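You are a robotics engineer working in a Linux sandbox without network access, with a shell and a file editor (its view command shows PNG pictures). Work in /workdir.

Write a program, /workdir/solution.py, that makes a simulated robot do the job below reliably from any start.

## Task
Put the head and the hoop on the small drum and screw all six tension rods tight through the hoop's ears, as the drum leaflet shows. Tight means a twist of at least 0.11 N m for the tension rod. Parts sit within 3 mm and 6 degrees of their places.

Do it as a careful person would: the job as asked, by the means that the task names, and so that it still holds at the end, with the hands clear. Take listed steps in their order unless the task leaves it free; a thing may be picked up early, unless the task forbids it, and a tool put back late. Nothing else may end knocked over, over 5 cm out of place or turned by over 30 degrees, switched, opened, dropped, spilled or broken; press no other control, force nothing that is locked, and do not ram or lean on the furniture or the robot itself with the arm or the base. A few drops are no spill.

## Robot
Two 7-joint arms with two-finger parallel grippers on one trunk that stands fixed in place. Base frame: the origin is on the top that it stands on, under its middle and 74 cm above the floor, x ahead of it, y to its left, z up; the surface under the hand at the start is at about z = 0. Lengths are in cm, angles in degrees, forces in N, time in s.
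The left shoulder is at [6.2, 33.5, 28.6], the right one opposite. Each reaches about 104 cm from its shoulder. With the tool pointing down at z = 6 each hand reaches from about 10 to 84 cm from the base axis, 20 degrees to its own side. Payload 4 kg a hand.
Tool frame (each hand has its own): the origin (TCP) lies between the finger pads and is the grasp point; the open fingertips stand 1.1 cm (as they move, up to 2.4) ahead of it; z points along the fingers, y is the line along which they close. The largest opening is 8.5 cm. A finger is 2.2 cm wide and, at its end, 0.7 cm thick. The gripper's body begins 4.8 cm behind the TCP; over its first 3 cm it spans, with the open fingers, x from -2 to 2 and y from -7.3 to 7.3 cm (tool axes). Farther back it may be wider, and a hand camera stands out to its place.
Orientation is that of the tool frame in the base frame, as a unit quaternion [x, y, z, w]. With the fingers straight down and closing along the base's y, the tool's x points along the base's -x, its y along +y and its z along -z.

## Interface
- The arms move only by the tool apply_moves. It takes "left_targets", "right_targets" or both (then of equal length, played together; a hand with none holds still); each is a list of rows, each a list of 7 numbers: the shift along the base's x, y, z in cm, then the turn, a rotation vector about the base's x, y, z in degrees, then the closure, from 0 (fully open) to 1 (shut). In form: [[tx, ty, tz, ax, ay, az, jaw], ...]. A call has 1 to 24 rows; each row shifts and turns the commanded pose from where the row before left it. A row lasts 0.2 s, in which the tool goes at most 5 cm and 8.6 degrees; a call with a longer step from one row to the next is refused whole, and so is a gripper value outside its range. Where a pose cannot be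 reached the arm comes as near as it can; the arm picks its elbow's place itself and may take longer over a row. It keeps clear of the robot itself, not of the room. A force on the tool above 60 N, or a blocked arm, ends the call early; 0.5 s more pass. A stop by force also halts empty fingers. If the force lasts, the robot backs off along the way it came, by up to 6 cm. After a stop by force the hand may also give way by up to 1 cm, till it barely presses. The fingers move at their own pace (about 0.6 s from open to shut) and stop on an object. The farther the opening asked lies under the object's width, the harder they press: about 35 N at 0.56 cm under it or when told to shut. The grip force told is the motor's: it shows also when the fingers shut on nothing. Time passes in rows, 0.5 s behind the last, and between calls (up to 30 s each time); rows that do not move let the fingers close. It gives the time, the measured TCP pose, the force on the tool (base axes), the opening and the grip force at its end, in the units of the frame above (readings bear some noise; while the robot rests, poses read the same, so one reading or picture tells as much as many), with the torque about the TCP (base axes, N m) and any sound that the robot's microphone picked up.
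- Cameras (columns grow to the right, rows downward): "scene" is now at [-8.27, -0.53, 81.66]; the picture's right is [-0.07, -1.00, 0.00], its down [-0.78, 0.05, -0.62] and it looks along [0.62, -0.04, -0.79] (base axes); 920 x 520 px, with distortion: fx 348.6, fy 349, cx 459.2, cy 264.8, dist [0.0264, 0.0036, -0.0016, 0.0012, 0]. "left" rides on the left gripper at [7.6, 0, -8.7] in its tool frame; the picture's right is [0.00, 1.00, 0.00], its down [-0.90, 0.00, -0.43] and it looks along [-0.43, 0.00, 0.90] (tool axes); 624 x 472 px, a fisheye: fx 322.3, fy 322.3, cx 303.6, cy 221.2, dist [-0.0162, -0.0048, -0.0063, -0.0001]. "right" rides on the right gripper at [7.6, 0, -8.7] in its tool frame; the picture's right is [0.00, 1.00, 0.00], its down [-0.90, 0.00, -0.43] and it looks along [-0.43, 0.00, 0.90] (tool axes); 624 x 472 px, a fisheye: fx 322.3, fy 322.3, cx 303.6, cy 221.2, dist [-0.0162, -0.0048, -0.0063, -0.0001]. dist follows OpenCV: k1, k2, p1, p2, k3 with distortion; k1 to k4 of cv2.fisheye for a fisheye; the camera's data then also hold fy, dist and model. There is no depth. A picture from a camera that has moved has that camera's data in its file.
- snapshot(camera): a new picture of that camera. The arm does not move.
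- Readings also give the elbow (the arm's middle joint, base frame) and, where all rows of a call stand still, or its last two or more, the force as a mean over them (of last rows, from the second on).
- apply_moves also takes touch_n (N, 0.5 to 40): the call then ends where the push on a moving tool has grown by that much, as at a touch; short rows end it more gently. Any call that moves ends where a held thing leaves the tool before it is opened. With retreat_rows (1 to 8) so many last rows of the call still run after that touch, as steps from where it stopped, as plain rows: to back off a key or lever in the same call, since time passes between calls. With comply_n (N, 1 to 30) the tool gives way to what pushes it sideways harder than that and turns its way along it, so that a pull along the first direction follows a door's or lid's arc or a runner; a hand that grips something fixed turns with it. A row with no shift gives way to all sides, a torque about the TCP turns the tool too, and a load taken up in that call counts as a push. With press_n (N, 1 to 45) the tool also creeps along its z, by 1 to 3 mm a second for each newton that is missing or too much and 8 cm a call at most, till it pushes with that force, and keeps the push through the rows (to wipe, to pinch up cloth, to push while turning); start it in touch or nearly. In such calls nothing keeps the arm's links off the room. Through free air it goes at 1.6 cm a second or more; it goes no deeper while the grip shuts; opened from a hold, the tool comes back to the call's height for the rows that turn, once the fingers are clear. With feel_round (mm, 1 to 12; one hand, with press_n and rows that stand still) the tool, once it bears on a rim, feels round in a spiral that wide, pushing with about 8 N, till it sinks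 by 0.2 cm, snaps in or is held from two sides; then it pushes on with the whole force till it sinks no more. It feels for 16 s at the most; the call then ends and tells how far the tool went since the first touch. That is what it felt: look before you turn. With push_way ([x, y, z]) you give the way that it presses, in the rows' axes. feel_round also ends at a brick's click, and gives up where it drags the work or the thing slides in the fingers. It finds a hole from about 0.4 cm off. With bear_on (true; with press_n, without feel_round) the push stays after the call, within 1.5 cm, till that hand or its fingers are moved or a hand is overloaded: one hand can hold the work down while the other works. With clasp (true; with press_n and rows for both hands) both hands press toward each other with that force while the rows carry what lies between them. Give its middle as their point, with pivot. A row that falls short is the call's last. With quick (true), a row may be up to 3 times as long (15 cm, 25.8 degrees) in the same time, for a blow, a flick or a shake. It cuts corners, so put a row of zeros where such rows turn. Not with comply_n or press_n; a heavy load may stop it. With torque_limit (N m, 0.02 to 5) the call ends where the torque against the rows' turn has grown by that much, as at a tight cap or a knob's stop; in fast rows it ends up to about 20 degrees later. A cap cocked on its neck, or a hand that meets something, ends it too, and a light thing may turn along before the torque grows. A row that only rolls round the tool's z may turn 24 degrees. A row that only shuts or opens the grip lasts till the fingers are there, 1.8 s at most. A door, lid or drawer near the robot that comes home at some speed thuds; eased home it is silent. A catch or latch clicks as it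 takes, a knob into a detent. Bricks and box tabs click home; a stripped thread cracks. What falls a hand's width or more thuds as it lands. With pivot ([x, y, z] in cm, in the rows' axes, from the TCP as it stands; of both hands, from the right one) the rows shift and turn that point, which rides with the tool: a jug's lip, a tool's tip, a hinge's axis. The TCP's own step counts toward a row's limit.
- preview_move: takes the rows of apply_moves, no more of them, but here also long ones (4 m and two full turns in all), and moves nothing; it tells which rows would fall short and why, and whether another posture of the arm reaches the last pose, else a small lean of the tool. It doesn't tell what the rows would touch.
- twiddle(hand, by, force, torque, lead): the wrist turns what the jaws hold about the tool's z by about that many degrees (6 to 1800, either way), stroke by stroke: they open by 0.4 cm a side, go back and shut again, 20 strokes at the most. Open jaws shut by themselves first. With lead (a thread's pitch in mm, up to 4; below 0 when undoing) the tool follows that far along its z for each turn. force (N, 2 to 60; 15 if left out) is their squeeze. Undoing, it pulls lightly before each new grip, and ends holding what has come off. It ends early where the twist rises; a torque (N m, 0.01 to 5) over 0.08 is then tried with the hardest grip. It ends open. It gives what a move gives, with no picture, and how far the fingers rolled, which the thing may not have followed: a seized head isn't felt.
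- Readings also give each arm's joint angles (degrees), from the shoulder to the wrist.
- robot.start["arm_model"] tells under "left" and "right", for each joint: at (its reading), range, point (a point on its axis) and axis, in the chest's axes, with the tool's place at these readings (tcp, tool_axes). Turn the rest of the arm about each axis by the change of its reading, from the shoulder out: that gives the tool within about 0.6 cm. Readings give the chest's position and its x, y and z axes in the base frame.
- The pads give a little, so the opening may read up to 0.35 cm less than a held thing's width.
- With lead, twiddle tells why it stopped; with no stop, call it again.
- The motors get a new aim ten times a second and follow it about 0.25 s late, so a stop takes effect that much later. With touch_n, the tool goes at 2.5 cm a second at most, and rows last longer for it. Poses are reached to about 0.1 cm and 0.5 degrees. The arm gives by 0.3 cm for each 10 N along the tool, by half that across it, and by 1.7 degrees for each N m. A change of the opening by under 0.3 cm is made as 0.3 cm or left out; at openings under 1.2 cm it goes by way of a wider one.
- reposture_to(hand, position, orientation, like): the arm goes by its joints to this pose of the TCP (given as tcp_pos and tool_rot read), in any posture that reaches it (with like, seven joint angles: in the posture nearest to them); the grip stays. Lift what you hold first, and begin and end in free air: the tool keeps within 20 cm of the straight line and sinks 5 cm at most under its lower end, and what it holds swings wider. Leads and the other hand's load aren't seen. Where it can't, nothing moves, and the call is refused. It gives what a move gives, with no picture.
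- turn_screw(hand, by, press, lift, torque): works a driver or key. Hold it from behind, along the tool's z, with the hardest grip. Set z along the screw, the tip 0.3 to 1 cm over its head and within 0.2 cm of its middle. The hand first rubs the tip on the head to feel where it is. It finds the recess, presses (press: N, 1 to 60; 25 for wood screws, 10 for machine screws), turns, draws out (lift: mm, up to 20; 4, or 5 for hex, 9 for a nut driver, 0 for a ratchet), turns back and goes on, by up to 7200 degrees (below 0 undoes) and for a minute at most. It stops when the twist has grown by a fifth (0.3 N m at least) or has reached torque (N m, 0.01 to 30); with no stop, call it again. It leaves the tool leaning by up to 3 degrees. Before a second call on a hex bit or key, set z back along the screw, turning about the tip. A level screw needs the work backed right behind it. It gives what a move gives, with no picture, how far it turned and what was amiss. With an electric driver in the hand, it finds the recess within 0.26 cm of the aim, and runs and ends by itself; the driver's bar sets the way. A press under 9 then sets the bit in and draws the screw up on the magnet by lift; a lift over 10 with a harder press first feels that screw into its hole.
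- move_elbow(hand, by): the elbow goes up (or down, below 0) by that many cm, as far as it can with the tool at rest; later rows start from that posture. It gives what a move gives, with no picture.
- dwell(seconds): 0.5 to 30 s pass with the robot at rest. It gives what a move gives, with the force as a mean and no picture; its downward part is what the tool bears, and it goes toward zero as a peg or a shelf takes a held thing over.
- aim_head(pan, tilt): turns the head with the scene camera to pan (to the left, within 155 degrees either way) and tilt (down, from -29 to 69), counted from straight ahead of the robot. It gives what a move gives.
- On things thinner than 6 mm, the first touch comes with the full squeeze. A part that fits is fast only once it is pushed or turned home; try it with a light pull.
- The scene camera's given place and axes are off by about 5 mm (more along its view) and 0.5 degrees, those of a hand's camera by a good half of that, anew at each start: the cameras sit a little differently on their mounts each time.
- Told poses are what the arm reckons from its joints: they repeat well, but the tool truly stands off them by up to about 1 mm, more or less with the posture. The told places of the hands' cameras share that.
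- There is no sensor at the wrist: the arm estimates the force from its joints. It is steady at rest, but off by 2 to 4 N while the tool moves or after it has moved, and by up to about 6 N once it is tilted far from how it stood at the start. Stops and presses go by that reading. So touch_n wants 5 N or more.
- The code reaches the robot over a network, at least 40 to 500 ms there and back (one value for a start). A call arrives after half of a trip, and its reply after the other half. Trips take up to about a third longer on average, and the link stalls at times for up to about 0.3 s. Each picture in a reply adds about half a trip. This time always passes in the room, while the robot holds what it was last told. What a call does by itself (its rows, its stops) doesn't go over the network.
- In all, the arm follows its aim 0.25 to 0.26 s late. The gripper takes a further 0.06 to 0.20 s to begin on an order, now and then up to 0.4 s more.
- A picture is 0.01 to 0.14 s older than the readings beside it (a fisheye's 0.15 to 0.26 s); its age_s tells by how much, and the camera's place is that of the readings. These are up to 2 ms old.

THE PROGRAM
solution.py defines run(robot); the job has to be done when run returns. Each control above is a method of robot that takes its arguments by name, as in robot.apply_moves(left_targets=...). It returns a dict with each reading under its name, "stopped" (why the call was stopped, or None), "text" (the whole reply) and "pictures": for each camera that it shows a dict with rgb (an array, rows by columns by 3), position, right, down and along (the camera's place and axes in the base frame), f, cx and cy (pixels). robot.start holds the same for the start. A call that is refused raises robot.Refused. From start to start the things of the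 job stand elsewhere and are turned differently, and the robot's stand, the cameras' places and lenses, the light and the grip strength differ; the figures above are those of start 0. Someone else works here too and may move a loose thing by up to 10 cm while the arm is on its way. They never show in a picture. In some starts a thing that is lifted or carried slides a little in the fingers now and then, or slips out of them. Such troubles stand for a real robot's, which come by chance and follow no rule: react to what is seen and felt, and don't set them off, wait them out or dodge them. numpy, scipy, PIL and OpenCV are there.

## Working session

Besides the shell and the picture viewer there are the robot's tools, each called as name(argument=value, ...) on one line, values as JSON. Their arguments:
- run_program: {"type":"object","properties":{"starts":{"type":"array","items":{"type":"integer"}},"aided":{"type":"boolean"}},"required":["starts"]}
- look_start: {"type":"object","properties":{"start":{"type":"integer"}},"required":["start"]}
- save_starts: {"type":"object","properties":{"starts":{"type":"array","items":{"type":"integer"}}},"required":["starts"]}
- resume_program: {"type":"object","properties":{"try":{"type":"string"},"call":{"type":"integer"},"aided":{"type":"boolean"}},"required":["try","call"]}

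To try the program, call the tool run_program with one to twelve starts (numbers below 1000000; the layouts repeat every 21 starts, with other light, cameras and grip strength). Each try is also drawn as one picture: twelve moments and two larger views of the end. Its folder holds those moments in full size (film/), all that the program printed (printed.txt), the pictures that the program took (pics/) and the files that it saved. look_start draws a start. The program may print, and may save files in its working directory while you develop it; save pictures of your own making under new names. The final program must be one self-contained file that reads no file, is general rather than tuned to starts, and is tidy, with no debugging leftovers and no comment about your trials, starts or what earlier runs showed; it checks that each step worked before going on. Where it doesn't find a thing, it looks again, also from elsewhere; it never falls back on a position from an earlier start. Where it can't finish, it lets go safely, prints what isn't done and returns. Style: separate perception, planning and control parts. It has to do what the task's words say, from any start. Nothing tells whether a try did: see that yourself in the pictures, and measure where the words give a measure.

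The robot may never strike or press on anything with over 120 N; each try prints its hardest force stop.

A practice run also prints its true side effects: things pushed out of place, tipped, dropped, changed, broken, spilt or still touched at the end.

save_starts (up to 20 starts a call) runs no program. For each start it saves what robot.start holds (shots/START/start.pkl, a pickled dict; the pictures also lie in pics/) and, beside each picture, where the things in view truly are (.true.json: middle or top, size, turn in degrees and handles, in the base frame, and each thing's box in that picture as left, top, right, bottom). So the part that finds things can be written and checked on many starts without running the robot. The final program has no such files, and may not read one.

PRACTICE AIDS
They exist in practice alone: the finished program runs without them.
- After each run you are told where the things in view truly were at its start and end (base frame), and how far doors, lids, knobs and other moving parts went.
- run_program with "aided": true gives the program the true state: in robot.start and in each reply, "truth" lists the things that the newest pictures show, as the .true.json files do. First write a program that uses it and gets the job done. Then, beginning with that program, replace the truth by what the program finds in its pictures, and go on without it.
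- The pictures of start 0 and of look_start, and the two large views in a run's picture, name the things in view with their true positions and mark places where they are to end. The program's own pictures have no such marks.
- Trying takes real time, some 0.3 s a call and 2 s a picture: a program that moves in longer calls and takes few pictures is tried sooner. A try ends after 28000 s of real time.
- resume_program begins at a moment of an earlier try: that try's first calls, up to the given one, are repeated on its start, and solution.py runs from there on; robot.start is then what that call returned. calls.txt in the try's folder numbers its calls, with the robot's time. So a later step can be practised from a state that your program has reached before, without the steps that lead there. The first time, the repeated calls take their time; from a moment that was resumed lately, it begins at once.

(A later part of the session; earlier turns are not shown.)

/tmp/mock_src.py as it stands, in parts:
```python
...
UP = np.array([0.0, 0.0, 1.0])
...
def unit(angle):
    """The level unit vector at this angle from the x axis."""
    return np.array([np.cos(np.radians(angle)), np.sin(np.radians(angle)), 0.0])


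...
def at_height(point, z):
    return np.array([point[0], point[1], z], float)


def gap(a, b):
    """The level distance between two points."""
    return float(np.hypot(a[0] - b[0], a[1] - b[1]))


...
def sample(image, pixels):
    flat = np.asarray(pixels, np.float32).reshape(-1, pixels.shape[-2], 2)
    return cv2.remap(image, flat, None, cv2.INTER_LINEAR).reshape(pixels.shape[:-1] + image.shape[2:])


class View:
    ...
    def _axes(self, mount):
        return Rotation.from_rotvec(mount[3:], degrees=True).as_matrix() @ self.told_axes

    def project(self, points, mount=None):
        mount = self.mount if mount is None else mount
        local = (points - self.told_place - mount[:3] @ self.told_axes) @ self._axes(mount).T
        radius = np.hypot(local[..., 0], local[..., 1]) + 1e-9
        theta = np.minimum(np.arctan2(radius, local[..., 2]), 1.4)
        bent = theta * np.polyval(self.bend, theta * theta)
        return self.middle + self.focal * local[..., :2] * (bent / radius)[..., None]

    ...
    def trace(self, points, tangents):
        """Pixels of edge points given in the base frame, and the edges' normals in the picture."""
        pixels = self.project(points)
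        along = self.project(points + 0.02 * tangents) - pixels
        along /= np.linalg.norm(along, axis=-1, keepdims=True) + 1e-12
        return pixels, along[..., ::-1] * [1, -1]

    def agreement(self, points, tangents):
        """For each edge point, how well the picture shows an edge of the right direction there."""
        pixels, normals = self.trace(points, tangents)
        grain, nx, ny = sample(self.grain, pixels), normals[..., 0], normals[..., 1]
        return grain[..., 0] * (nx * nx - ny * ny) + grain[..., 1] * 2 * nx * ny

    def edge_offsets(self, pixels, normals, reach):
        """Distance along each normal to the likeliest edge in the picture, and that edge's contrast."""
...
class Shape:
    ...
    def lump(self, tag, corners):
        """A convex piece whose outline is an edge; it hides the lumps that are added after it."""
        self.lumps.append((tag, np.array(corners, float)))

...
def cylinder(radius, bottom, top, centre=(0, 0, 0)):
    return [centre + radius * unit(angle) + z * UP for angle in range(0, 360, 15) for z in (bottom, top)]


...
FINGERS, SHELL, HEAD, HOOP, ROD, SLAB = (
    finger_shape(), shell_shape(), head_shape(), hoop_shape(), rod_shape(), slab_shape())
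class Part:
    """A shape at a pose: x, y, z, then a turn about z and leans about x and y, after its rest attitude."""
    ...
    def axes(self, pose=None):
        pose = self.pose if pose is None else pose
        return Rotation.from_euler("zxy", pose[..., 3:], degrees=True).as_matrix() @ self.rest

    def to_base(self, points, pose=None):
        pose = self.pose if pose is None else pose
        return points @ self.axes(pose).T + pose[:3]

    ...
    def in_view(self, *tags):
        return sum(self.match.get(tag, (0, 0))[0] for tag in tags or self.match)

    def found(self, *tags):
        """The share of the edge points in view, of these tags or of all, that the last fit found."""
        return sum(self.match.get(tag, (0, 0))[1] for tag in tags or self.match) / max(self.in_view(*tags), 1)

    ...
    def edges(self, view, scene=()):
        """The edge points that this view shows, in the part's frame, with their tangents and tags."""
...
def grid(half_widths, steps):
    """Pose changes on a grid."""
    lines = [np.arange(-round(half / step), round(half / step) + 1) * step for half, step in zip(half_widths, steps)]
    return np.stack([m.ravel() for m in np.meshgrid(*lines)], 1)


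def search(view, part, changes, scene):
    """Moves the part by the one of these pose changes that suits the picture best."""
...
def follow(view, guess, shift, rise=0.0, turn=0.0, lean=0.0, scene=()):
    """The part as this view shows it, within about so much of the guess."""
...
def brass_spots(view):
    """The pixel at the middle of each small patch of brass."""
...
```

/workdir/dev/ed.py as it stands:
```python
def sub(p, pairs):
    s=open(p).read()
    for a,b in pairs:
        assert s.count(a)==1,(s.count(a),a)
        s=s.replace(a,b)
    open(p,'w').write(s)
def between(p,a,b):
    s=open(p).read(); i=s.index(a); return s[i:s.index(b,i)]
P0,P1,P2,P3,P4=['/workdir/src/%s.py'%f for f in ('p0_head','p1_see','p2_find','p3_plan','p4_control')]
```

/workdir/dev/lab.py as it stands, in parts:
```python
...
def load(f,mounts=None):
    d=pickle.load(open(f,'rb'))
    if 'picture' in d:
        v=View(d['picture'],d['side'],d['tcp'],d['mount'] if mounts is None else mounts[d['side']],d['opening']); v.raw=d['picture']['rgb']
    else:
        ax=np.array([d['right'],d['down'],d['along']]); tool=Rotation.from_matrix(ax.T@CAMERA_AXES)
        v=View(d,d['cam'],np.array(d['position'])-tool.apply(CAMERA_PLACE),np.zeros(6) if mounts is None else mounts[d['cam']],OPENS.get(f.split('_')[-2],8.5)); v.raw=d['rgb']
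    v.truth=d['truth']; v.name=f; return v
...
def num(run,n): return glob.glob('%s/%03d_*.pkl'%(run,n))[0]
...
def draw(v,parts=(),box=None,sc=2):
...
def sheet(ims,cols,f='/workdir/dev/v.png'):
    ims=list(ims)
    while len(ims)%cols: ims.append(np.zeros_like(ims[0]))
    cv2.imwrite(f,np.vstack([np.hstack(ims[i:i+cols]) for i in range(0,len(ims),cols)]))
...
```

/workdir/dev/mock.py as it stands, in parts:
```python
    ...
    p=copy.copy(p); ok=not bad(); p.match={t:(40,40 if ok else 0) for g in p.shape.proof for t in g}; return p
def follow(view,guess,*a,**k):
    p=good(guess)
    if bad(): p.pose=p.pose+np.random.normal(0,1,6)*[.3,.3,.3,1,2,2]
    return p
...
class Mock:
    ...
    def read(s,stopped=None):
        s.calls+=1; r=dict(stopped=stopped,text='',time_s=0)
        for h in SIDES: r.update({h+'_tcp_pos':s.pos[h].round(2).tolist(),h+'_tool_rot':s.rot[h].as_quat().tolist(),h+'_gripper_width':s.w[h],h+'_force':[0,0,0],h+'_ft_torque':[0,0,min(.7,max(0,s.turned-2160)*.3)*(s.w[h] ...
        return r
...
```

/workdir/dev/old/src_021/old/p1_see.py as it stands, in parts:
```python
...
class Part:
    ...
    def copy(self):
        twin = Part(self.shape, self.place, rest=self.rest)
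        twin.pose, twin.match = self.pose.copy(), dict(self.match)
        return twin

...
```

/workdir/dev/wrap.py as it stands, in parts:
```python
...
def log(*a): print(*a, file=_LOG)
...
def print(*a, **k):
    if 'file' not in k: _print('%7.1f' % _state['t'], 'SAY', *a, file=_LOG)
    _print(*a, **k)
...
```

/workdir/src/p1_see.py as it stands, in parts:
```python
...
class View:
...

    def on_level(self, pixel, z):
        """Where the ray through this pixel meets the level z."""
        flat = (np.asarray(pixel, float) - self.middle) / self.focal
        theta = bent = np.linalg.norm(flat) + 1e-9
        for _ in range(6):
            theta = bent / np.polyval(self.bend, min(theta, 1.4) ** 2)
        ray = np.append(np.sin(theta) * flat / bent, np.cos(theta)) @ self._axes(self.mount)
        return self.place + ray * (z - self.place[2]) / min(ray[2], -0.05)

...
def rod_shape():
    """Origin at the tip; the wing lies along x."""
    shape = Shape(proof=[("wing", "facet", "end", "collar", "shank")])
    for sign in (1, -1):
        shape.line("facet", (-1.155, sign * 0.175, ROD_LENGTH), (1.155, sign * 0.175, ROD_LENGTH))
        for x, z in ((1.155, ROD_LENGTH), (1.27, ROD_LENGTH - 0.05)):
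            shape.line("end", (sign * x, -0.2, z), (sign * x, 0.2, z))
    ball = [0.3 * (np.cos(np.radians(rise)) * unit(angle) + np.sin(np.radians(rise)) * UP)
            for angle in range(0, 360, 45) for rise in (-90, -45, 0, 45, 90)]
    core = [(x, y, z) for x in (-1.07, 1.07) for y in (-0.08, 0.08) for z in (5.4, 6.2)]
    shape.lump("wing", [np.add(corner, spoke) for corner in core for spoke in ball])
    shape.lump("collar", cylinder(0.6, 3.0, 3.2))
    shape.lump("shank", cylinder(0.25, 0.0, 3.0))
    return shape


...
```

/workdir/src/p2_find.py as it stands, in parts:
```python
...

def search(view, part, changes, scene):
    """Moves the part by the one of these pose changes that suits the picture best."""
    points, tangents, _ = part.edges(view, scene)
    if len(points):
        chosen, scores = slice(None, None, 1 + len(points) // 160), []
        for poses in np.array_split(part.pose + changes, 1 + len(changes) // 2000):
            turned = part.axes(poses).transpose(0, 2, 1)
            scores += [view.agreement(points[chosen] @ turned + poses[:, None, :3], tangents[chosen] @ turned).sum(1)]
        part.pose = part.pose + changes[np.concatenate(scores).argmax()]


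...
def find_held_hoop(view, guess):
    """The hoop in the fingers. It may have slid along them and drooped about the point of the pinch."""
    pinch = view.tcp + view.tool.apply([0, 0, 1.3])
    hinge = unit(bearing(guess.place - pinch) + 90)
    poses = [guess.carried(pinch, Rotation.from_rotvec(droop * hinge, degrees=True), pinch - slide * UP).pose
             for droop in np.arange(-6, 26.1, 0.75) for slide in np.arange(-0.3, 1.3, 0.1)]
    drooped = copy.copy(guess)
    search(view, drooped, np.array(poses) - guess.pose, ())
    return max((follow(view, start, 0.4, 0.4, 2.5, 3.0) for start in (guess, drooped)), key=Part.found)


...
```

run_program(starts=[0,1,2,4,7,9], aided=true)

```text
start 0: the program ran to its end; ended at 355 s after 246 calls; force stops 0; side effects: none; picture: runs/022_start0/film.png
truly, at the start (base frame, cm): drum head middle [47.0, -27.0, 4.5], turned 90.0 degrees; drum hoop middle [47.0, 24.0, 2.1], turned 90.0 degrees; tension rod middle [63.8, -16.5, 4.7], turned -180.0 degrees; tension rod middle [63.8, -23.0, 4.7], turned -180.0 degrees; tension rod middle [63.8, -29.5, 4.7], turned -180.0 degrees; tension rod middle [63.8, 13.5, 4.7], turned -180.0 degrees; tension rod middle [63.8, 20.0, 4.7], turned -180.0 degrees; tension rod middle [63.8, 26.5, 4.7], turned -180.0 degrees; drum leaflet middle [19.0, -2.2, 13.3], turned 84.0 degrees; small drum shell middle [50.0, -1.5, 5.3], turned 90.0 degrees; small drum tray middle [52.0, -1.5, 2.5], turned 90.0 degrees; reel deck zero button middle [59.2, -67.5, 15.4], slid to -0.0 (shut 0.0, open 0.2)
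truly, at the end (base frame, cm): drum head middle [50.0, -1.5, 9.0], turned 90.0 degrees; drum hoop middle [50.0, -1.5, 10.1], turned 90.0 degrees; tension rod middle [39.6, -14.5, 1.6], turned 44.0 degrees; tension rod middle [43.5, -3.6, 12.9], turned 90.0 degrees; tension rod middle [60.5, -29.6, 3.7], turned 0.0 degrees; tension rod middle [55.0, 12.8, 2.0], turned -159.0 degrees; tension rod middle [56.0, 0.4, 12.9], turned -90.0 degrees; tension rod middle [41.9, 3.2, 10.2], turned -91.0 degrees; small drum shell middle [50.0, -1.5, 5.3], turned 90.0 degrees; small drum tray middle [52.0, -1.5, 2.5], turned 90.0 degrees; reel deck zero button middle [59.2, -67.5, 15.4], slid to -0.0 (shut 0.0, open 0.2)
truly, parts that move: reel deck zero button slides from 0 (shut) to 2 (open) mm: -0 at the start, -0 to -0 on the way, -0 at the end; reel deck stop button slides from 0 (shut) to 2 (open) mm: -0 at the start, -0 to -0 on the way, -0 at the end; reel deck play button slides from 0 (shut) to 2 (open) mm: -0 at the start, -0 to -0 on the way, -0 at the end; reel deck wind button slides from 0 (shut) to 2 (open) mm: -0 at the start, -0 to -0 on the way, -0 at the end; reel deck rewind button slides from 0 (shut) to 2 (open) mm: -0 at the start, -0 to -0 on the way, -0 at the end
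The drum is assembled.

start 1: the program ran to its end; ended at 442 s after 267 calls; force stops 0; side effects: none; picture: runs/022_start1/film.png
truly, at the start (base frame, cm): drum head middle [47.0, -37.0, 4.5], turned 90.0 degrees; drum hoop middle [47.0, 14.0, 2.1], turned 90.0 degrees; tension rod middle [63.8, -26.5, 4.7], turned -180.0 degrees; tension rod middle [63.8, -33.0, 4.7], turned -180.0 degrees; tension rod middle [63.8, -39.5, 4.7], turned -180.0 degrees; tension rod middle [63.8, 3.5, 4.7], turned -180.0 degrees; tension rod middle [63.8, 10.0, 4.7], turned -180.0 degrees; tension rod middle [63.8, 16.5, 4.7], turned -180.0 degrees; small drum shell middle [50.0, -11.5, 5.3], turned 90.0 degrees; small drum tray middle [52.0, -11.5, 2.5], turned 90.0 degrees; drum leaflet middle [20.4, -3.1, 13.3], turned 84.0 degrees
truly, at the end (base frame, cm): drum head middle [50.0, -11.5, 9.0], turned 89.0 degrees; drum hoop middle [50.1, -11.4, 10.1], turned 90.0 degrees; tension rod middle [51.6, -16.5, 10.3], turned 138.0 degrees; tension rod middle [41.9, -16.1, 10.2], turned 90.0 degrees; tension rod middle [58.1, -16.6, 9.9], turned 89.0 degrees; tension rod middle [50.3, -1.7, 9.8], turned -79.0 degrees; tension rod middle [58.1, -6.8, 10.2], turned -89.0 degrees; tension rod middle [48.7, 1.4, 1.6], turned -158.0 degrees; small drum shell middle [50.0, -11.5, 5.3], turned 90.0 degrees; small drum tray middle [52.0, -11.5, 2.5], turned 90.0 degrees; drum leaflet middle [20.4, -3.1, 13.3], turned 84.0 degrees; reel deck zero button middle [59.2, -77.5, 15.4], slid to -0.0 (shut 0.0, open 0.2)
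truly, parts that move: reel deck zero button slides from 0 (shut) to 2 (open) mm: -0 at the start, -0 to -0 on the way, -0 at the end; reel deck stop button slides from 0 (shut) to 2 (open) mm: -0 at the start, -0 to -0 on the way, -0 at the end
Trouble while screwing in rod 3: a hand fell short of its aim
Not done: screwing in rod 3

start 2: the program ran to its end; ended at 515 s after 283 calls; force stops 0; side effects: none; picture: runs/022_start2/film.png
truly, at the start (base frame, cm): drum head middle [47.0, -17.0, 4.5], turned 90.0 degrees; drum hoop middle [47.0, 34.0, 2.1], turned 90.0 degrees; tension rod middle [63.8, -6.5, 4.7], turned -180.0 degrees; tension rod middle [63.8, -13.0, 4.7], turned -180.0 degrees; tension rod middle [63.8, -19.5, 4.7], turned -180.0 degrees; tension rod middle [63.8, 23.5, 4.7], turned -180.0 degrees; tension rod middle [63.8, 30.0, 4.7], turned -180.0 degrees; tension rod middle [63.8, 36.5, 4.7], turned -180.0 degrees; small drum shell middle [50.0, 8.5, 5.3], turned 90.0 degrees; small drum tray middle [52.0, 8.5, 2.5], turned 90.0 degrees; drum leaflet middle [20.3, 1.8, 13.3], turned 87.0 degrees
truly, at the end (base frame, cm): drum head middle [50.0, 8.6, 9.0], turned 89.0 degrees; drum hoop middle [49.9, 8.6, 10.1], turned 90.0 degrees; tension rod middle [53.8, -2.2, 1.6], turned 180.0 degrees; tension rod middle [42.0, 3.5, 9.8], turned 85.0 degrees; tension rod middle [68.6, -22.1, 1.6], turned -42.0 degrees; tension rod middle [50.4, 17.8, 9.8], turned -90.0 degrees; tension rod middle [57.7, 13.6, 9.8], turned -95.0 degrees; tension rod middle [41.2, 12.7, 10.2], turned -102.0 degrees; small drum shell middle [50.0, 8.5, 5.3], turned 90.0 degrees; small drum tray middle [52.0, 8.5, 2.5], turned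 90.0 degrees; drum leaflet middle [20.3, 1.8, 13.3], turned 87.0 degrees; reel deck zero button middle [59.2, -57.5, 15.4], slid to -0.0 (shut 0.0, open 0.2)
truly, parts that move: reel deck zero button slides from 0 (shut) to 2 (open) mm: -0 at the start, -0 to -0 on the way, -0 at the end; reel deck stop button slides from 0 (shut) to 2 (open) mm: -0 at the start, -0 to -0 on the way, -0 at the end; reel deck play button slides from 0 (shut) to 2 (open) mm: -0 at the start, -0 to -0 on the way, -0 at the end; reel deck wind button slides from 0 (shut) to 2 (open) mm: -0 at the start, -0 to -0 on the way, -0 at the end; reel deck rewind button slides from 0 (shut) to 2 (open) mm: -0 at the start, -0 to -0 on the way, -0 at the end; reel deck speed knob turns from 0 (shut) to 60 (open) degrees: 0 at the start, 0 to 0 on the way, 0 at the end
The drum is assembled.

start 4: the program ran to its end; ended at 379 s after 257 calls; force stops 0; side effects: drum rod1 on the floor; drum rod4 on the floor; picture: runs/022_start4/film.png
truly, at the start (base frame, cm): drum head middle [42.0, -32.0, 4.5], turned 90.0 degrees; drum hoop middle [42.0, 19.0, 2.1], turned 90.0 degrees; tension rod middle [58.8, -21.5, 4.7], turned -180.0 degrees; tension rod middle [58.8, -28.0, 4.7], turned -180.0 degrees; tension rod middle [58.8, -34.5, 4.7], turned -180.0 degrees; tension rod middle [58.8, 8.5, 4.7], turned -180.0 degrees; tension rod middle [58.8, 15.0, 4.7], turned -180.0 degrees; tension rod middle [58.8, 21.5, 4.7], turned -180.0 degrees; drum leaflet middle [18.4, -3.0, 13.3], turned 92.0 degrees; small drum shell middle [45.0, -6.5, 5.3], turned 90.0 degrees; small drum tray middle [47.0, -6.5, 2.5], turned 90.0 degrees
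truly, at the end (base frame, cm): drum head middle [44.9, -6.5, 9.0], turned 90.0 degrees; drum hoop middle [44.8, -6.5, 10.1], turned 90.0 degrees; tension rod middle [50.0, -21.1, 1.6], turned 61.0 degrees; tension rod middle [101.4, -31.1, -73.4], turned -104.0 degrees; tension rod middle [52.8, -11.0, 9.8], turned 86.0 degrees; tension rod middle [55.5, 11.1, 1.6], turned 1.0 degrees; tension rod middle [93.8, 6.4, -73.4], turned 93.0 degrees; tension rod middle [36.7, -1.1, 10.0], turned -79.0 degrees; small drum shell middle [45.0, -6.5, 5.3], turned 90.0 degrees; small drum tray middle [47.0, -6.5, 2.5], turned 90.0 degrees; drum leaflet middle [18.4, -3.0, 13.3], turned 92.0 degrees; reel deck zero button middle [54.2, -72.5, 15.4], slid to -0.0 (shut 0.0, open 0.2)
truly, parts that move: reel deck zero button slides from 0 (shut) to 2 (open) mm: -0 at the start, -0 to -0 on the way, -0 at the end; reel deck stop button slides from 0 (shut) to 2 (open) mm: -0 at the start, -0 to -0 on the way, -0 at the end; reel deck play button slides from 0 (shut) to 2 (open) mm: -0 at the start, -0 to -0 on the way, -0 at the end; reel deck wind button slides from 0 (shut) to 2 (open) mm: -0 at the start, -0 to -0 on the way, -0 at the end; reel deck rewind button slides from 0 (shut) to 2 (open) mm: -0 at the start, -0 to -0 on the way, -0 at the end
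Trouble while putting the hoop on: the hoop is not where it was seen
The drum is assembled.

start 7: the program ran to its end; ended at 349 s after 244 calls; force stops 0; side effects: drum rod4 on the floor; picture: runs/022_start7/film.png
truly, at the start (base frame, cm): drum head middle [42.0, -32.0, 4.5], turned 90.0 degrees; drum hoop middle [42.0, 19.0, 2.1], turned 90.0 degrees; tension rod middle [58.8, -21.5, 4.7], turned -180.0 degrees; tension rod middle [58.8, -28.0, 4.7], turned -180.0 degrees; tension rod middle [58.8, -34.5, 4.7], turned -180.0 degrees; tension rod middle [58.8, 8.5, 4.7], turned -180.0 degrees; tension rod middle [58.8, 15.0, 4.7], turned -180.0 degrees; tension rod middle [58.8, 21.5, 4.7], turned -180.0 degrees; small drum shell middle [45.0, -6.5, 5.3], turned 90.0 degrees; small drum tray middle [47.0, -6.5, 2.5], turned 90.0 degrees; reel deck zero button middle [54.2, -72.5, 15.4], slid to -0.0 (shut 0.0, open 0.2); reel deck stop button middle [58.4, -72.5, 15.4], slid to -0.0 (shut 0.0, open 0.2); reel deck play button middle [62.6, -72.5, 15.4], slid to -0.0 (shut 0.0, open 0.2); reel deck wind button middle [66.8, -72.5, 15.4], slid to -0.0 (shut 0.0, open 0.2); reel deck rewind button middle [71.0, -72.5, 15.4], slid to -0.0 (shut 0.0, open 0.2); drum leaflet middle [16.4, -1.6, 13.3], turned 92.0 degrees
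truly, at the end (base frame, cm): drum head middle [45.0, -6.5, 9.0], turned 89.0 degrees; drum hoop middle [45.0, -6.5, 10.1], turned 89.0 degrees; tension rod middle [36.9, -11.1, 10.2], turned 91.0 degrees; tension rod middle [53.1, -11.8, 9.9], turned 92.0 degrees; tension rod middle [58.8, -34.5, 4.7], turned 180.0 degrees; tension rod middle [45.0, 2.8, 10.0], turned -90.0 degrees; tension rod middle [134.3, -14.6, -73.4], turned -80.0 degrees; tension rod middle [36.7, -2.1, 9.8], turned -84.0 degrees; small drum shell middle [45.0, -6.5, 5.3], turned 90.0 degrees; small drum tray middle [47.0, -6.5, 2.5], turned 90.0 degrees; drum leaflet middle [16.4, -1.6, 13.3], turned 92.0 degrees; reel deck zero button middle [54.2, -72.5, 15.4], slid to -0.0 (shut 0.0, open 0.2)
truly, parts that move: reel deck zero button slides from 0 (shut) to 2 (open) mm: -0 at the start, -0 to -0 on the way, -0 at the end; reel deck stop button slides from 0 (shut) to 2 (open) mm: -0 at the start, -0 to -0 on the way, -0 at the end; reel deck play button slides from 0 (shut) to 2 (open) mm: -0 at the start, -0 to -0 on the way, -0 at the end; reel deck wind button slides from 0 (shut) to 2 (open) mm: -0 at the start, -0 to -0 on the way, -0 at the end; reel deck rewind button slides from 0 (shut) to 2 (open) mm: -0 at the start, -0 to -0 on the way, -0 at the end
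The drum is assembled.

start 9: the program ran to its end; ended at 286 s after 195 calls; force stops 0; side effects: none; picture: runs/022_start9/film.png
truly, at the start (base frame, cm): drum head middle [47.0, -27.0, 4.5], turned 90.0 degrees; drum hoop middle [47.0, 24.0, 2.1], turned 90.0 degrees; tension rod middle [63.8, -16.5, 4.7], turned -180.0 degrees; tension rod middle [63.8, -23.0, 4.7], turned -180.0 degrees; tension rod middle [63.8, -29.5, 4.7], turned -180.0 degrees; tension rod middle [63.8, 13.5, 4.7], turned -180.0 degrees; tension rod middle [63.8, 20.0, 4.7], turned -180.0 degrees; tension rod middle [63.8, 26.5, 4.7], turned -180.0 degrees; small drum shell middle [50.0, -1.5, 5.3], turned 90.0 degrees; small drum tray middle [52.0, -1.5, 2.5], turned 90.0 degrees; drum leaflet middle [20.7, -2.3, 13.3], turned 94.0 degrees
truly, at the end (base frame, cm): drum head middle [49.9, -1.5, 9.0], turned 90.0 degrees; drum hoop middle [49.9, -1.5, 10.1], turned 90.0 degrees; tension rod middle [39.8, -14.7, 1.6], turned 55.0 degrees; tension rod middle [44.0, -12.1, 1.6], turned 56.0 degrees; tension rod middle [66.2, -38.7, 1.7], turned -84.0 degrees; tension rod middle [63.9, 8.8, 1.6], turned 99.0 degrees; tension rod middle [63.8, 20.0, 4.7], turned 180.0 degrees; tension rod middle [63.8, 26.5, 4.7], turned 180.0 degrees; small drum shell middle [50.0, -1.5, 5.3], turned 90.0 degrees; small drum tray middle [52.0, -1.5, 2.5], turned 90.0 degrees; drum leaflet middle [20.7, -2.3, 13.3], turned 94.0 degrees; reel deck zero button middle [59.2, -67.5, 15.4], slid to -0.0 (shut 0.0, open 0.2)
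truly, parts that move: reel deck zero button slides from 0 (shut) to 2 (open) mm: -0 at the start, -0 to -0 on the way, -0 at the end; reel deck stop button slides from 0 (shut) to 2 (open) mm: -0 at the start, -0 to -0 on the way, -0 at the end; reel deck play button slides from 0 (shut) to 2 (open) mm: -0 at the start, -0 to -0 on the way, -0 at the end; reel deck wind button slides from 0 (shut) to 2 (open) mm: -0 at the start, -0 to -0 on the way, -0 at the end; reel deck rewind button slides from 0 (shut) to 2 (open) mm: -0 at the start, -0 to -0 on the way, -0 at the end
Trouble while screwing in rod 3: the rod is not where it was seen
Trouble while screwing in rod 5: the rod is not where it was seen
Not done: screwing in rod 3; screwing in rod 5
```

```bash
cd /workdir; cat > dev/pairs.py <<'E'
exec(open('/workdir/dev/lab.py').read())
def pairs(pat='022'):
    out=[]
    for run in sorted(glob.glob('/workdir/runs/%s_*'%pat)):
        for l in open(run+'/log.txt'):
            m=re.match(r'SAY PAIR (\d+) \[(.*?)\] (\S+) hoop \[(.*)\]',l)
            if m:
                n=int(m[1])
                try: vs=[load(num(run,n+k)) for k in (0,1)]
                except IndexError: continue
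                if vs[0].side!=vs[1].side or abs(gap(vs[0].place,vs[1].place)-11)>1: continue
                c=np.array(m[2].split(),float); t=min((t for t in vs[0].truth+vs[1].truth if 'rod' in t['name']),key=lambda t:np.linalg.norm(c-t['centre']))
                hp=np.array(m[4].split(),float); out.append((vs,np.array(t['centre'],float),t,Part(HOOP,hp[:3],hp[3])))
    return out
def crop(v,c,parts=(),h=55,sc=1.4):
    u=v.project(c); x=int(np.clip(u[0]-h,0,624-2*h)); y=int(np.clip(u[1]-h,0,472-2*h))
    v.name=v.name.split('start')[-1][:5]+'.pkl'; return draw(v,parts,(x,y,x+2*h,y+2*h),sc)
if __name__=='__main__':
    P=pairs(); print(len(P)); sheet([crop(v,c) for vs,c,t,h in P for v in vs],10)
    print([(k,t['tilt']) for k,(vs,c,t,h) in enumerate(P)])
E
python3 dev/pairs.py
```

```text
41
[(0, 94), (1, 77), (2, 0), (3, 94), (4, 0), (5, 117), (6, 77), (7, 0), (8, 0), (9, 94), (10, 35), (11, 94), (12, 0), (13, 38), (14, 35), (15, 0), (16, 94), (17, 94), (18, 34), (19, 34), (20, 94), (21, 34), (22, 112), (23, 34), (24, 34), (25, 37), (26, 94), (27, 94), (28, 94), (29, 25), (30, 94), (31, 39), (32, 0), (33, 0), (34, 38), (35, 0), (36, 34), (37, 94), (38, 94), (39, 78), (40, 94)]
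```

View /workdir/dev/v.png

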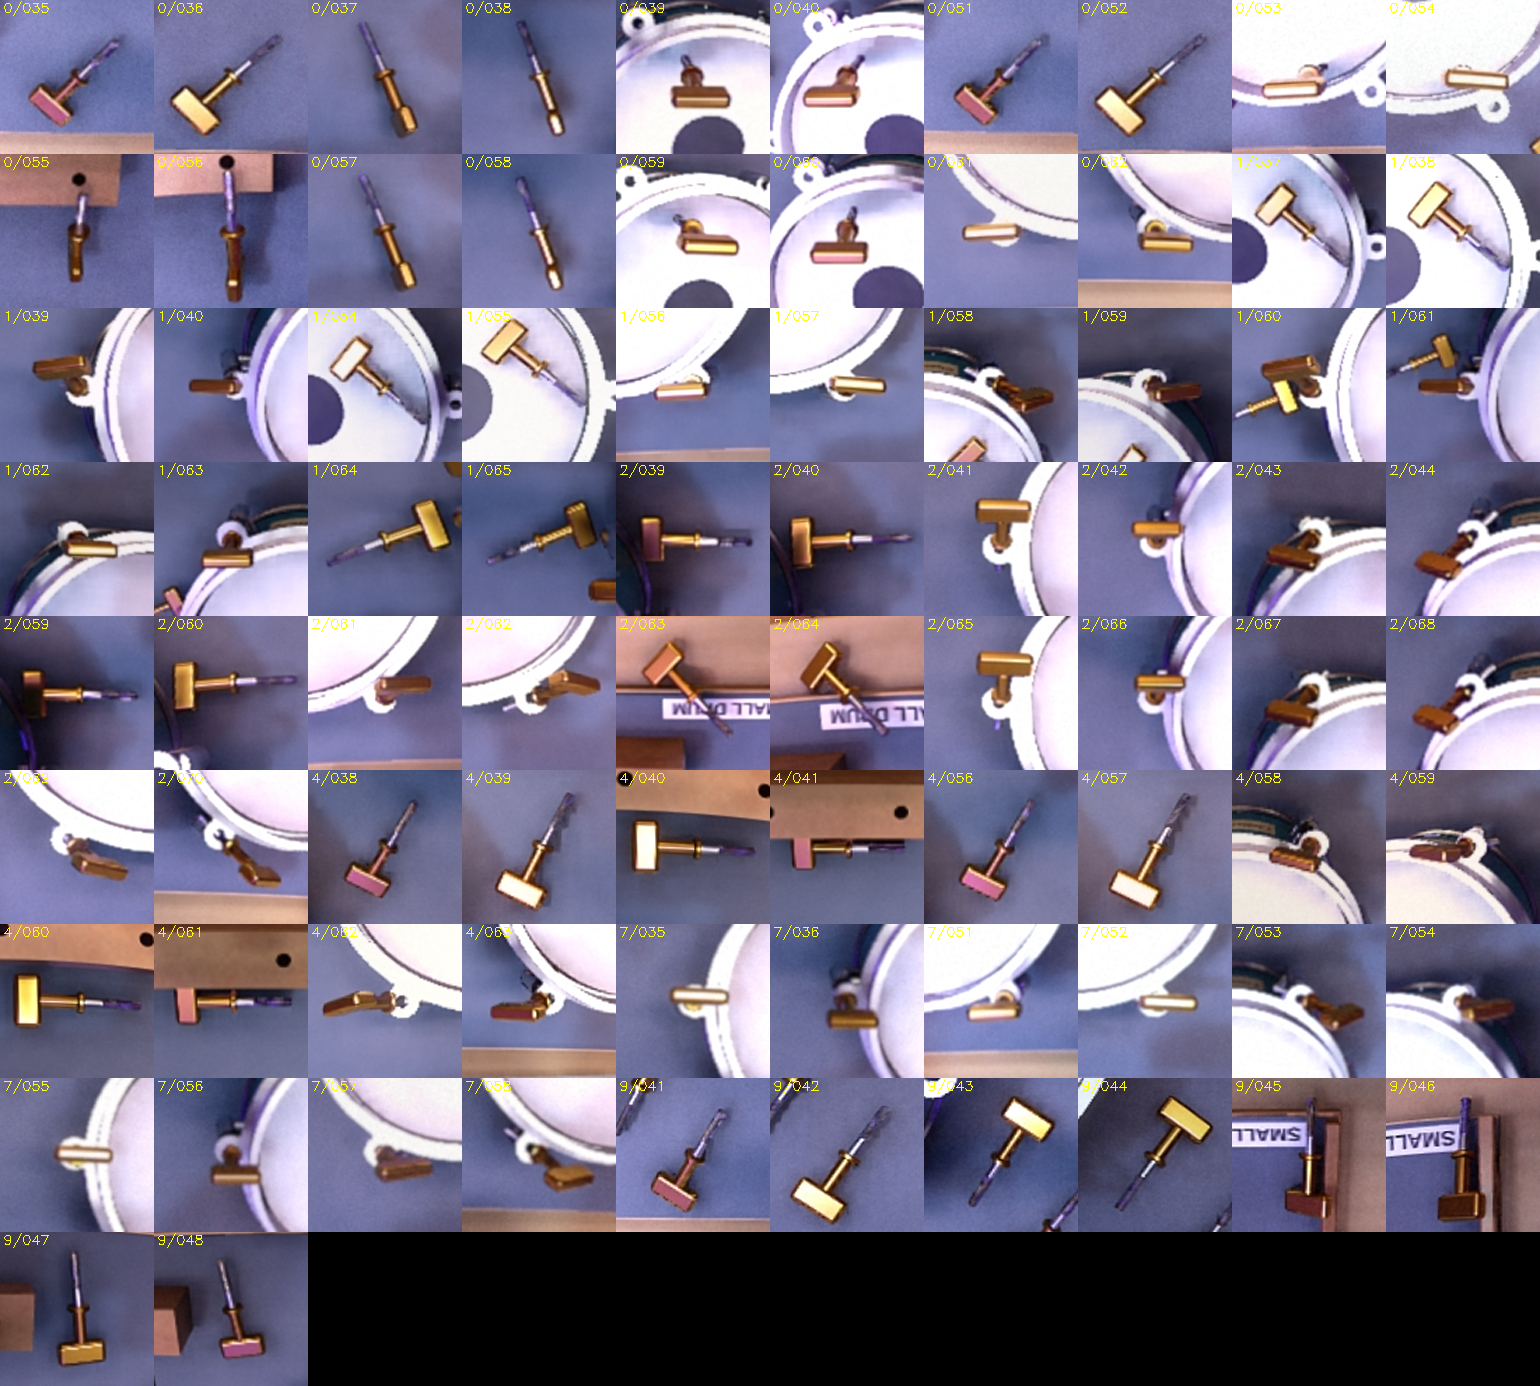

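```bash
cd /workdir; python3 - <<'E'
exec(open('dev/ed.py').read())
sub(P1,[('''    def on_level(self, pixel, z):
        """Where the ray through this pixel meets the level z."""
        flat =''','''    def ray(self, pixel):
        flat ='''),
('''        ray = np.append(np.sin(theta) * flat / bent, np.cos(theta)) @ self._axes(self.mount)
''','''        return np.append(np.sin(theta) * flat / bent, np.cos(theta)) @ self._axes(self.mount)

    def on_level(self, pixel, z):
        """Where the ray through this pixel meets the level z."""
        ray = self.ray(pixel)
'''),
('''    shape.lump("collar", cylinder(0.6, 3.0, 3.2))
''','''    shape.lump("stem", cylinder(0.3, 3.2, 5.1))
    shape.lump("collar", cylinder(0.6, 3.0, 3.2))
'''),('"end", "collar"','"end", "stem", "collar"')])
sub(P2,[(between(P2,'def search(','def follow('),'''def search(views, part, changes, scene):
    """Moves the part by the one of these pose changes that suits the pictures best. Gives its score."""
    scores = np.zeros(len(changes))
    for view in views:
        points, tangents, _ = part.edges(view, scene)
        if not len(points):
            return 0.0
        stride = 1 + len(points) // 160
        for batch in np.array_split(np.arange(len(changes)), 1 + len(changes) // 2000):
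            poses = part.pose + changes[batch]
            turned = part.axes(poses).transpose(0, 2, 1)
            placed = points[::stride] @ turned + poses[:, None, :3]
            scores[batch] += stride * view.agreement(placed, tangents[::stride] @ turned).sum(1)
    part.pose = part.pose + changes[scores.argmax()]
    return scores.max()


def edge_errors(view, part, points, tangents, reach):
    """For each edge point: the offset of the picture's edge, its contrast, and its slope against the pose."""
    pixels, normals = view.trace(part.to_base(points), tangents @ part.axes().T)
    slopes = [((view.project(part.to_base(points, part.pose + nudge)) - pixels) * normals).sum(1) / nudge.sum()
              for nudge in np.diag([0.01, 0.01, 0.01, 0.05, 0.05, 0.05])]
    return *view.edge_offsets(pixels, normals, reach), np.transpose(slopes)


def refine(views, part, first, spread, scene):
    """Draws the part's edges onto the pictures', while the spread ties its pose to the first guess."""
    part.match = {}
    for reaches in ((2.5, 2.0, 1.5), (1.2, 1.0, 1.0)):
        points, tangents, tags = zip(*(part.edges(view, scene) for view in views))
        if not all(map(len, points)):
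            return
        for reach in reaches:
            errors = [edge_errors(view, part, *edges, reach) for view, *edges in zip(views, points, tangents)]
            offsets, contrast, slopes = map(np.concatenate, zip(*errors))
            slopes = slopes * spread
            weights = np.clip(contrast / 25, 0, 1) / (1 + (offsets / (0.6 * reach)) ** 2) ** 2
            drift = (part.pose - first) / np.maximum(spread, 1e-9)
            normal = np.eye(6) + slopes.T @ (slopes * weights[:, None])
            part.pose = part.pose + np.linalg.solve(normal, slopes.T @ (offsets * weights) - drift) * spread
    hit, tags = (np.abs(offsets) < 0.9) & (contrast > 8), np.concatenate(tags)
    part.match = {tag: (int((tags == tag).sum()), int(hit[tags == tag].sum())) for tag in set(tags)}


'''),('search(view, part, changes, scene)\n    refine(view, part,','search([view], part, changes, scene)\n    refine([view], part,'),('search(view, drooped','search([view], drooped')])
E
cat > dev/s1.py <<'E'
exec(open('/workdir/dev/pairs.py').read().split("if __name__")[0])
def brass_points(views):
    points = []
    for first in map(views[0].ray, brass_spots(views[0])):
        for second in map(views[1].ray, brass_spots(views[1])):
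            lengths = np.linalg.lstsq(np.transpose([first, -second]), views[1].place - views[0].place, rcond=None)[0]
            a, b = views[0].place + lengths[0] * first, views[1].place + lengths[1] * second
            if np.linalg.norm(a - b) < 1.0 and -1 < a[2] < 17:
                points.append((a + b) / 2)
    return points
if __name__=='__main__':
    for k,(vs,c,t,h) in enumerate(pairs()):
        pts=[p for p in brass_points(vs) if np.linalg.norm(p-c)<5]
        print(k,t['tilt'],[(p-c).round(1).tolist() for p in pts],[round(float(np.linalg.norm(p-c)),1) for p in pts])
E
python3 dev/s1.py; nproc
```

```text
0 94 [] []
1 77 [[-1.2, -0.6, 0.0]] [1.3]
2 0 [[0.1, 0.1, 2.7]] [2.7]
3 94 [[-1.3, 1.7, -0.6], [-1.7, 1.1, -0.1]] [2.2, 2.0]
4 0 [[0.2, 0.3, 2.1]] [2.1]
5 117 [[-1.2, 0.0, 0.4]] [1.2]
6 77 [[-1.2, -0.7, -1.5], [-1.2, -0.5, 1.6]] [2.0, 2.1]
7 0 [[0.1, 0.0, 2.8]] [2.8]
8 0 [[0.5, 0.5, 1.4], [0.3, 0.1, 3.4]] [1.6, 3.4]
9 94 [[1.7, 1.2, 0.3]] [2.2]
10 35 [[0.9, 1.1, 2.0]] [2.5]
11 94 [[1.5, 1.4, 0.6]] [2.1]
12 0 [[0.3, -0.1, 2.3], [-0.0, -0.0, 1.7]] [2.3, 1.7]
13 38 [[-4.1, 1.5, -0.2]] [4.3]
14 35 [[0.1, 1.3, 0.1]] [1.3]
15 0 [[-0.2, 0.0, 2.0]] [2.1]
16 94 [[0.8, -1.8, -0.1]] [2.0]
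17 94 [[0.2, 2.7, -2.5], [0.6, 1.1, 1.5]] [3.7, 1.9]
18 34 [[1.3, 0.0, 1.4]] [1.9]
19 34 [[-0.2, 1.1, 2.7]] [2.9]
20 94 [] []
21 34 [[0.5, -1.6, -0.4]] [1.7]
22 112 [[1.5, 1.0, 0.0]] [1.8]
23 34 [[1.2, 0.0, 1.4]] [1.8]
24 34 [[-0.2, 1.2, 2.6]] [2.9]
25 37 [[-1.1, -1.4, -0.7]] [1.9]
26 94 [[-1.4, 1.0, -0.4], [-1.2, 0.2, 1.6]] [1.8, 2.0]
27 94 [[0.1, 1.3, -0.4]] [1.3]
28 94 [[-1.3, 0.2, 1.7]] [2.1]
29 25 [] []
30 94 [[-0.1, 1.6, -0.8]] [1.8]
31 39 [[0.1, 1.0, 2.4]] [2.6]
32 0 [[-0.2, -0.1, -1.0], [-0.3, 0.1, 1.8]] [1.0, 1.9]
33 0 [] []
34 38 [[0.1, -0.9, 2.1]] [2.3]
35 0 [[-0.3, -0.1, -1.5], [-0.4, 0.1, 1.3], [-0.4, 0.0, 2.4]] [1.6, 1.4, 2.4]
36 34 [[-0.6, -0.4, -2.3], [-0.7, -1.0, 2.1]] [2.4, 2.4]
37 94 [[-1.8, 0.8, 0.0]] [1.9]
38 94 [[1.6, -1.2, 0.3]] [2.0]
39 78 [[-1.6, 0.0, -1.6], [-1.5, -0.5, 2.3]] [2.2, 2.8]
40 94 [[-2.3, -0.5, -1.4], [-1.6, 0.0, 1.3]] [2.7, 2.0]
2
```

```bash
cd /workdir; cat > dev/s2.py <<'E'
exec(open('/workdir/dev/pairs.py').read().split("if __name__")[0])
def brassiness(view):
    red, green, blue = view.rgb.transpose(2, 0, 1)
    brass = np.clip((green - blue) / (red + 30), 0, None)
    return cv2.morphologyEx(brass, cv2.MORPH_TOPHAT, np.ones((25, 25))) * view.clear

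def rod_attitudes():
    tilts = {0: (1, 12), 18: (6, 8), 36: (15, 6), 56: (24, 4), 77: (36, 2), 94: (36, 2), 114: (36, 2)}
    return Rotation.from_euler("ZXZ", [(heading, tilt, spin) for tilt, (headings, spins) in tilts.items()
                                       for heading in np.arange(0, 360, 360 / headings)
                                       for spin in np.arange(0, 180, 180 / spins)], degrees=True)
REACH=40
def stray_guesses(views, target, count=12):
    wings = target + grid([4.5, 4.5, 2.8], [0.12, 0.12, 0.25])
    patches, places = [], []
    for view in views:
        middle = view.project(target)
        gate = cv2.GaussianBlur(cv2.dilate(np.clip(brassiness(view) / 0.17, 0, 1), np.ones((5, 5))), (0, 0), 1.5)
        grain = cv2.GaussianBlur(view.grain, (0, 0), SIG) * gate[..., None]
        window = np.dstack(np.meshgrid(*[np.arange(-120, 121)] * 2)) + middle
        patches.append(sample(grain, window))
        places.append((view.project(wings) - middle + 120 - REACH).astype(np.float32).reshape(75 if 0 else 77, -1, 2))
    guesses = []
    for attitude in rod_attitudes():
        rod, votes = Part(ROD, target - attitude.apply(5.5 * UP), rest=attitude.as_matrix()), 0
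        for view, patch, place in zip(views, patches, places):
            points, tangents, tags = rod.edges(view)
            keep = tags != 'shank'
            pixels, normals = view.trace(rod.to_base(points[keep]), tangents[keep] @ rod.axes().T)
            stamp = np.zeros((2 * REACH + 1, 2 * REACH + 1, 2), np.float32)
            column, row = np.clip(np.round(pixels - view.project(target) + REACH), 0, 2 * REACH).astype(int).T
            stamp[row, column] = np.transpose([normals[:, 0] ** 2 - normals[:, 1] ** 2, 2 * normals[:, 0] * normals[:, 1]])
            votes = votes + sample(cv2.matchTemplate(patch, stamp, cv2.TM_CCORR), place).ravel() - BASE*np.count_nonzero(stamp.any(-1))
        rod.pose[:3] += wings[votes.argmax()] - target
        guesses.append((votes.max(), rod))
    return sorted(guesses, key=lambda g: -g[0])[:count]
SIG=1.0; BASE=0.1
def polish(views, rod):
    first = rod.pose.copy(); v = rod.axes() @ (4.5*UP)
    for half, step in (([0,0,0,9,9,9],[1,1,1,3,3,3]), ([.2,.2,.4,0,0,0],[.1,.1,.2,1,1,1])):
        changes = grid(half, step)
        if half[3]: changes[:, :3] += v - Rotation.from_euler("zxy", changes[:, 3:], degrees=True).apply(v)
        search(views, rod, changes, ())
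    refine(views, rod, rod.pose.copy(), np.array([1,1,1,10,10,10.]), ())
    return search(views, rod, np.zeros((1,6)), ())
if __name__=='__main__':
    import random; random.seed(1); ims=[]; res=[]
    P=pairs(); 
    for k,(vs,c,t,h) in enumerate(P):
        if k%2!=int(sys.argv[1]): continue
        target=at_height(c+random.uniform(0,1.5)*unit(random.uniform(0,360)),2.5 if c[2]<7 else 12.5)
        t0=time.time(); G=stray_guesses(vs,target); t1=time.time()
        R=[(polish(vs,r),r,g,i) for i,(g,r) in enumerate(G)]
        res.append((k,[(s,g,r.pose,r.rest,r.match) for s,r,g,i in R]))
        s,r,g,i=max(R,key=lambda x:x[0])
        print(k,t['tilt'],'%.0f'%r.lean,(r.to_base(3.25*UP)-c).round(1),'rank',i,'votes %.0f score %.0f found %.2f n %d'%(g,s,r.found(),r.in_view()),'%.0fs %.0fs'%(t1-t0,time.time()-t1),flush=True)
    pickle.dump(res,open('/tmp/res%s.pkl'%sys.argv[1],'wb'))
E
(OMP_NUM_THREADS=1 python3 dev/s2.py 0 > /tmp/o0 2>&1 & OMP_NUM_THREADS=1 python3 dev/s2.py 1 > /tmp/o1 2>&1; wait); sort -n /tmp/o0 /tmp/o1
```

```text
                ^^^^^^^^^^^^^^^^^^^^^^^^^^^^^^^^^^^^^^^^^^^^^^^^^^^^^^^^^^^^^^^^^^^^^^^^^^^^^^^^^^^^^^^
                ^^^^^^^^^^^^^^^^^^^^^^^^^^^^^^^^^^^^^^^^^^^^^^^^^^^^^^^^^^^^^^^^^^^^^^^^^^^^^^^^^^^^^^^
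        ~~~~~~^^^^^^
        ~~~~~~^^^^^^
    R=[(polish(vs,r),r,g,i) for i,(g,r) in enumerate(G)]
    R=[(polish(vs,r),r,g,i) for i,(g,r) in enumerate(G)]
    if half[3]: changes[:, :3] += v - Rotation.from_euler("zxy", changes[:, 3:], degrees=True).apply(v)
    if half[3]: changes[:, :3] += v - Rotation.from_euler("zxy", changes[:, 3:], degrees=True).apply(v)
  File "/workdir/dev/s2.py", line 42, in polish
  File "/workdir/dev/s2.py", line 42, in polish
  File "/workdir/dev/s2.py", line 53, in <module>
  File "/workdir/dev/s2.py", line 53, in <module>
Traceback (most recent call last):
Traceback (most recent call last):
numpy._core._exceptions._UFuncOutputCastingError: Cannot cast ufunc 'add' output from dtype('float64') to dtype('int64') with casting rule 'same_kind'
numpy._core._exceptions._UFuncOutputCastingError: Cannot cast ufunc 'add' output from dtype('float64') to dtype('int64') with casting rule 'same_kind'
```

```bash
cd /workdir; sed -i 's/changes = grid(half, step)/changes = grid(half, step).astype(float)/' dev/s2.py; (OMP_NUM_THREADS=1 python3 dev/s2.py 0 > /tmp/o0 2>&1 & OMP_NUM_THREADS=1 python3 dev/s2.py 1 > /tmp/o1 2>&1; wait); sort -n /tmp/o0 /tmp/o1
```

```text
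0 94 36 [-2.9  2.8 -2.1] rank 0 votes 69 score 184 found 0.51 n 260 11s 1s
1 77 31 [-0.  -0.2 -0.6] rank 0 votes 57 score 156 found 0.52 n 311 12s 1s
2 0 0 [0.1 0.1 0.1] rank 0 votes 73 score 295 found 0.73 n 306 13s 1s
3 94 60 [-3.5  3.5 -1.5] rank 8 votes 57 score 190 found 0.48 n 316 11s 1s
4 0 4 [ 0.  -0.1 -0. ] rank 0 votes 77 score 224 found 0.74 n 265 11s 1s
5 117 2 [-1.5  0.1 -3.1] rank 0 votes 60 score 161 found 0.61 n 243 13s 1s
6 77 85 [ 0.1  0.1 -0.1] rank 7 votes 48 score 196 found 0.63 n 342 12s 1s
7 0 0 [0.1 0.1 0.1] rank 0 votes 79 score 286 found 0.83 n 300 11s 1s
8 0 0 [ 0.   0.  -0.2] rank 0 votes 108 score 219 found 0.76 n 246 10s 1s
9 94 101 [-0.1  0.1 -0.2] rank 8 votes 67 score 274 found 0.69 n 361 11s 1s
10 35 40 [-0.1 -0.1  0.1] rank 11 votes 41 score 208 found 0.64 n 288 12s 1s
11 94 70 [ 0.1  0.2 -1.1] rank 7 votes 66 score 264 found 0.75 n 358 10s 1s
12 0 2 [ 0.   0.  -0.2] rank 0 votes 96 score 219 found 0.76 n 231 11s 1s
13 38 39 [-0.1  0.1 -0.3] rank 0 votes 40 score 191 found 0.69 n 287 11s 1s
14 35 37 [-0.1  0.  -0. ] rank 3 votes 51 score 225 found 0.61 n 284 11s 1s
15 0 1 [-0.1  0.1 -0. ] rank 7 votes 79 score 241 found 0.72 n 262 11s 1s
16 94 94 [-0.1 -0.  -0.2] rank 4 votes 82 score 220 found 0.70 n 377 12s 1s
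17 94 40 [-0.6  4.2 -2.3] rank 3 votes 63 score 158 found 0.44 n 279 12s 1s
18 34 34 [ 0.   0.  -0.1] rank 1 votes 95 score 227 found 0.65 n 285 11s 1s
19 34 34 [ 0. -0.  0.] rank 2 votes 41 score 208 found 0.68 n 321 11s 1s
20 94 7 [-0.3  0.7 -4.3] rank 3 votes 68 score 147 found 0.41 n 246 10s 1s
21 34 34 [-0. -0. -0.] rank 0 votes 52 score 210 found 0.61 n 297 9s 1s
22 112 74 [-0.1 -0.  -2. ] rank 4 votes 78 score 212 found 0.58 n 347 10s 1s
23 34 31 [0. 0. 0.] rank 0 votes 99 score 223 found 0.73 n 289 10s 1s
24 34 37 [0. 0. 0.] rank 2 votes 43 score 197 found 0.66 n 323 11s 1s
25 37 39 [ 0.1 -0.  -0. ] rank 0 votes 68 score 197 found 0.72 n 315 10s 1s
26 94 59 [-4.3  2.4 -1.6] rank 1 votes 62 score 179 found 0.44 n 305 11s 1s
27 94 72 [-0.  -0.1 -1. ] rank 1 votes 66 score 198 found 0.41 n 362 10s 1s
28 94 14 [-1.7  0.9 -2.9] rank 9 votes 54 score 201 found 0.53 n 285 10s 1s
29 25 25 [ 0.   0.  -0.1] rank 9 votes 30 score 229 found 0.75 n 291 10s 1s
30 94 49 [-0.2  0.5 -1. ] rank 7 votes 67 score 189 found 0.46 n 347 10s 1s
31 39 39 [ 0.3  0.1 -0. ] rank 0 votes 56 score 209 found 0.60 n 309 10s 1s
32 0 3 [ 0.   0.2 -0.1] rank 0 votes 100 score 195 found 0.69 n 257 11s 1s
33 0 1 [ 0.  -0.1 -0.2] rank 0 votes 80 score 210 found 0.71 n 245 11s 1s
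34 38 38 [-0.2 -0.1 -0.4] rank 0 votes 28 score 172 found 0.62 n 290 11s 1s
35 0 1 [ 0.  0. -0.] rank 0 votes 95 score 213 found 0.72 n 259 10s 1s
36 34 57 [ 1.2 -0.   0.9] rank 11 votes 31 score 170 found 0.45 n 348 11s 1s
37 94 38 [-3.4  2.7 -2.1] rank 0 votes 74 score 197 found 0.57 n 266 12s 1s
38 94 104 [-0.   0.1  0.4] rank 11 votes 103 score 287 found 0.73 n 392 9s 1s
39 78 89 [-0.7 -3.3  0.2] rank 11 votes 55 score 192 found 0.45 n 398 10s 1s
40 94 43 [-4.4 -0.4 -2.2] rank 0 votes 79 score 176 found 0.46 n 259 10s 1s
```

```bash
cd /workdir; cat > dev/s3.py <<'E'
exec(open('/workdir/dev/s2.py').read().split("if __name__")[0])
P=pairs(); ims=[]
for k in (0,38,16,1):
    vs,c,t,h=P[k]; best=[]
    for hd in range(0,360,3):
        for spin in ((0,) if t['tilt']>90 else (90,)):
            A=Rotation.from_euler("ZXZ",(hd,t['tilt'],spin),degrees=True); r=Part(ROD,c-A.apply(3.25*UP),rest=A.as_matrix())
            best.append((search(vs,r,grid([.1,.1,.1,0,0,0],[.1,.1,.1,1,1,1]),()),r))
    s,r=max(best,key=lambda x:x[0]); refine(vs,r,r.pose.copy(),np.array([.1,.1,.1,2,2,2]),()); print(k,s,ms(r))
    ims+=[crop(v,c,[r],h=46,sc=4.5) for v in vs]
sheet(ims,4)
E
python3 dev/s3.py
```

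```text
Traceback (most recent call last):
  File "/workdir/dev/s3.py", line 1, in <module>
    exec(open('/workdir/dev/s2.py').read().split("if __name__")[0])
    ~~~~^^^^^^^^^^^^^^^^^^^^^^^^^^^^^^^^^^^^^^^^^^^^^^^^^^^^^^^^^^^
  File "<string>", line 1
    exec(open('/workdir/dev/pairs.py').read().split("
                                                    ^
SyntaxError: unterminated string literal (detected at line 1)
```

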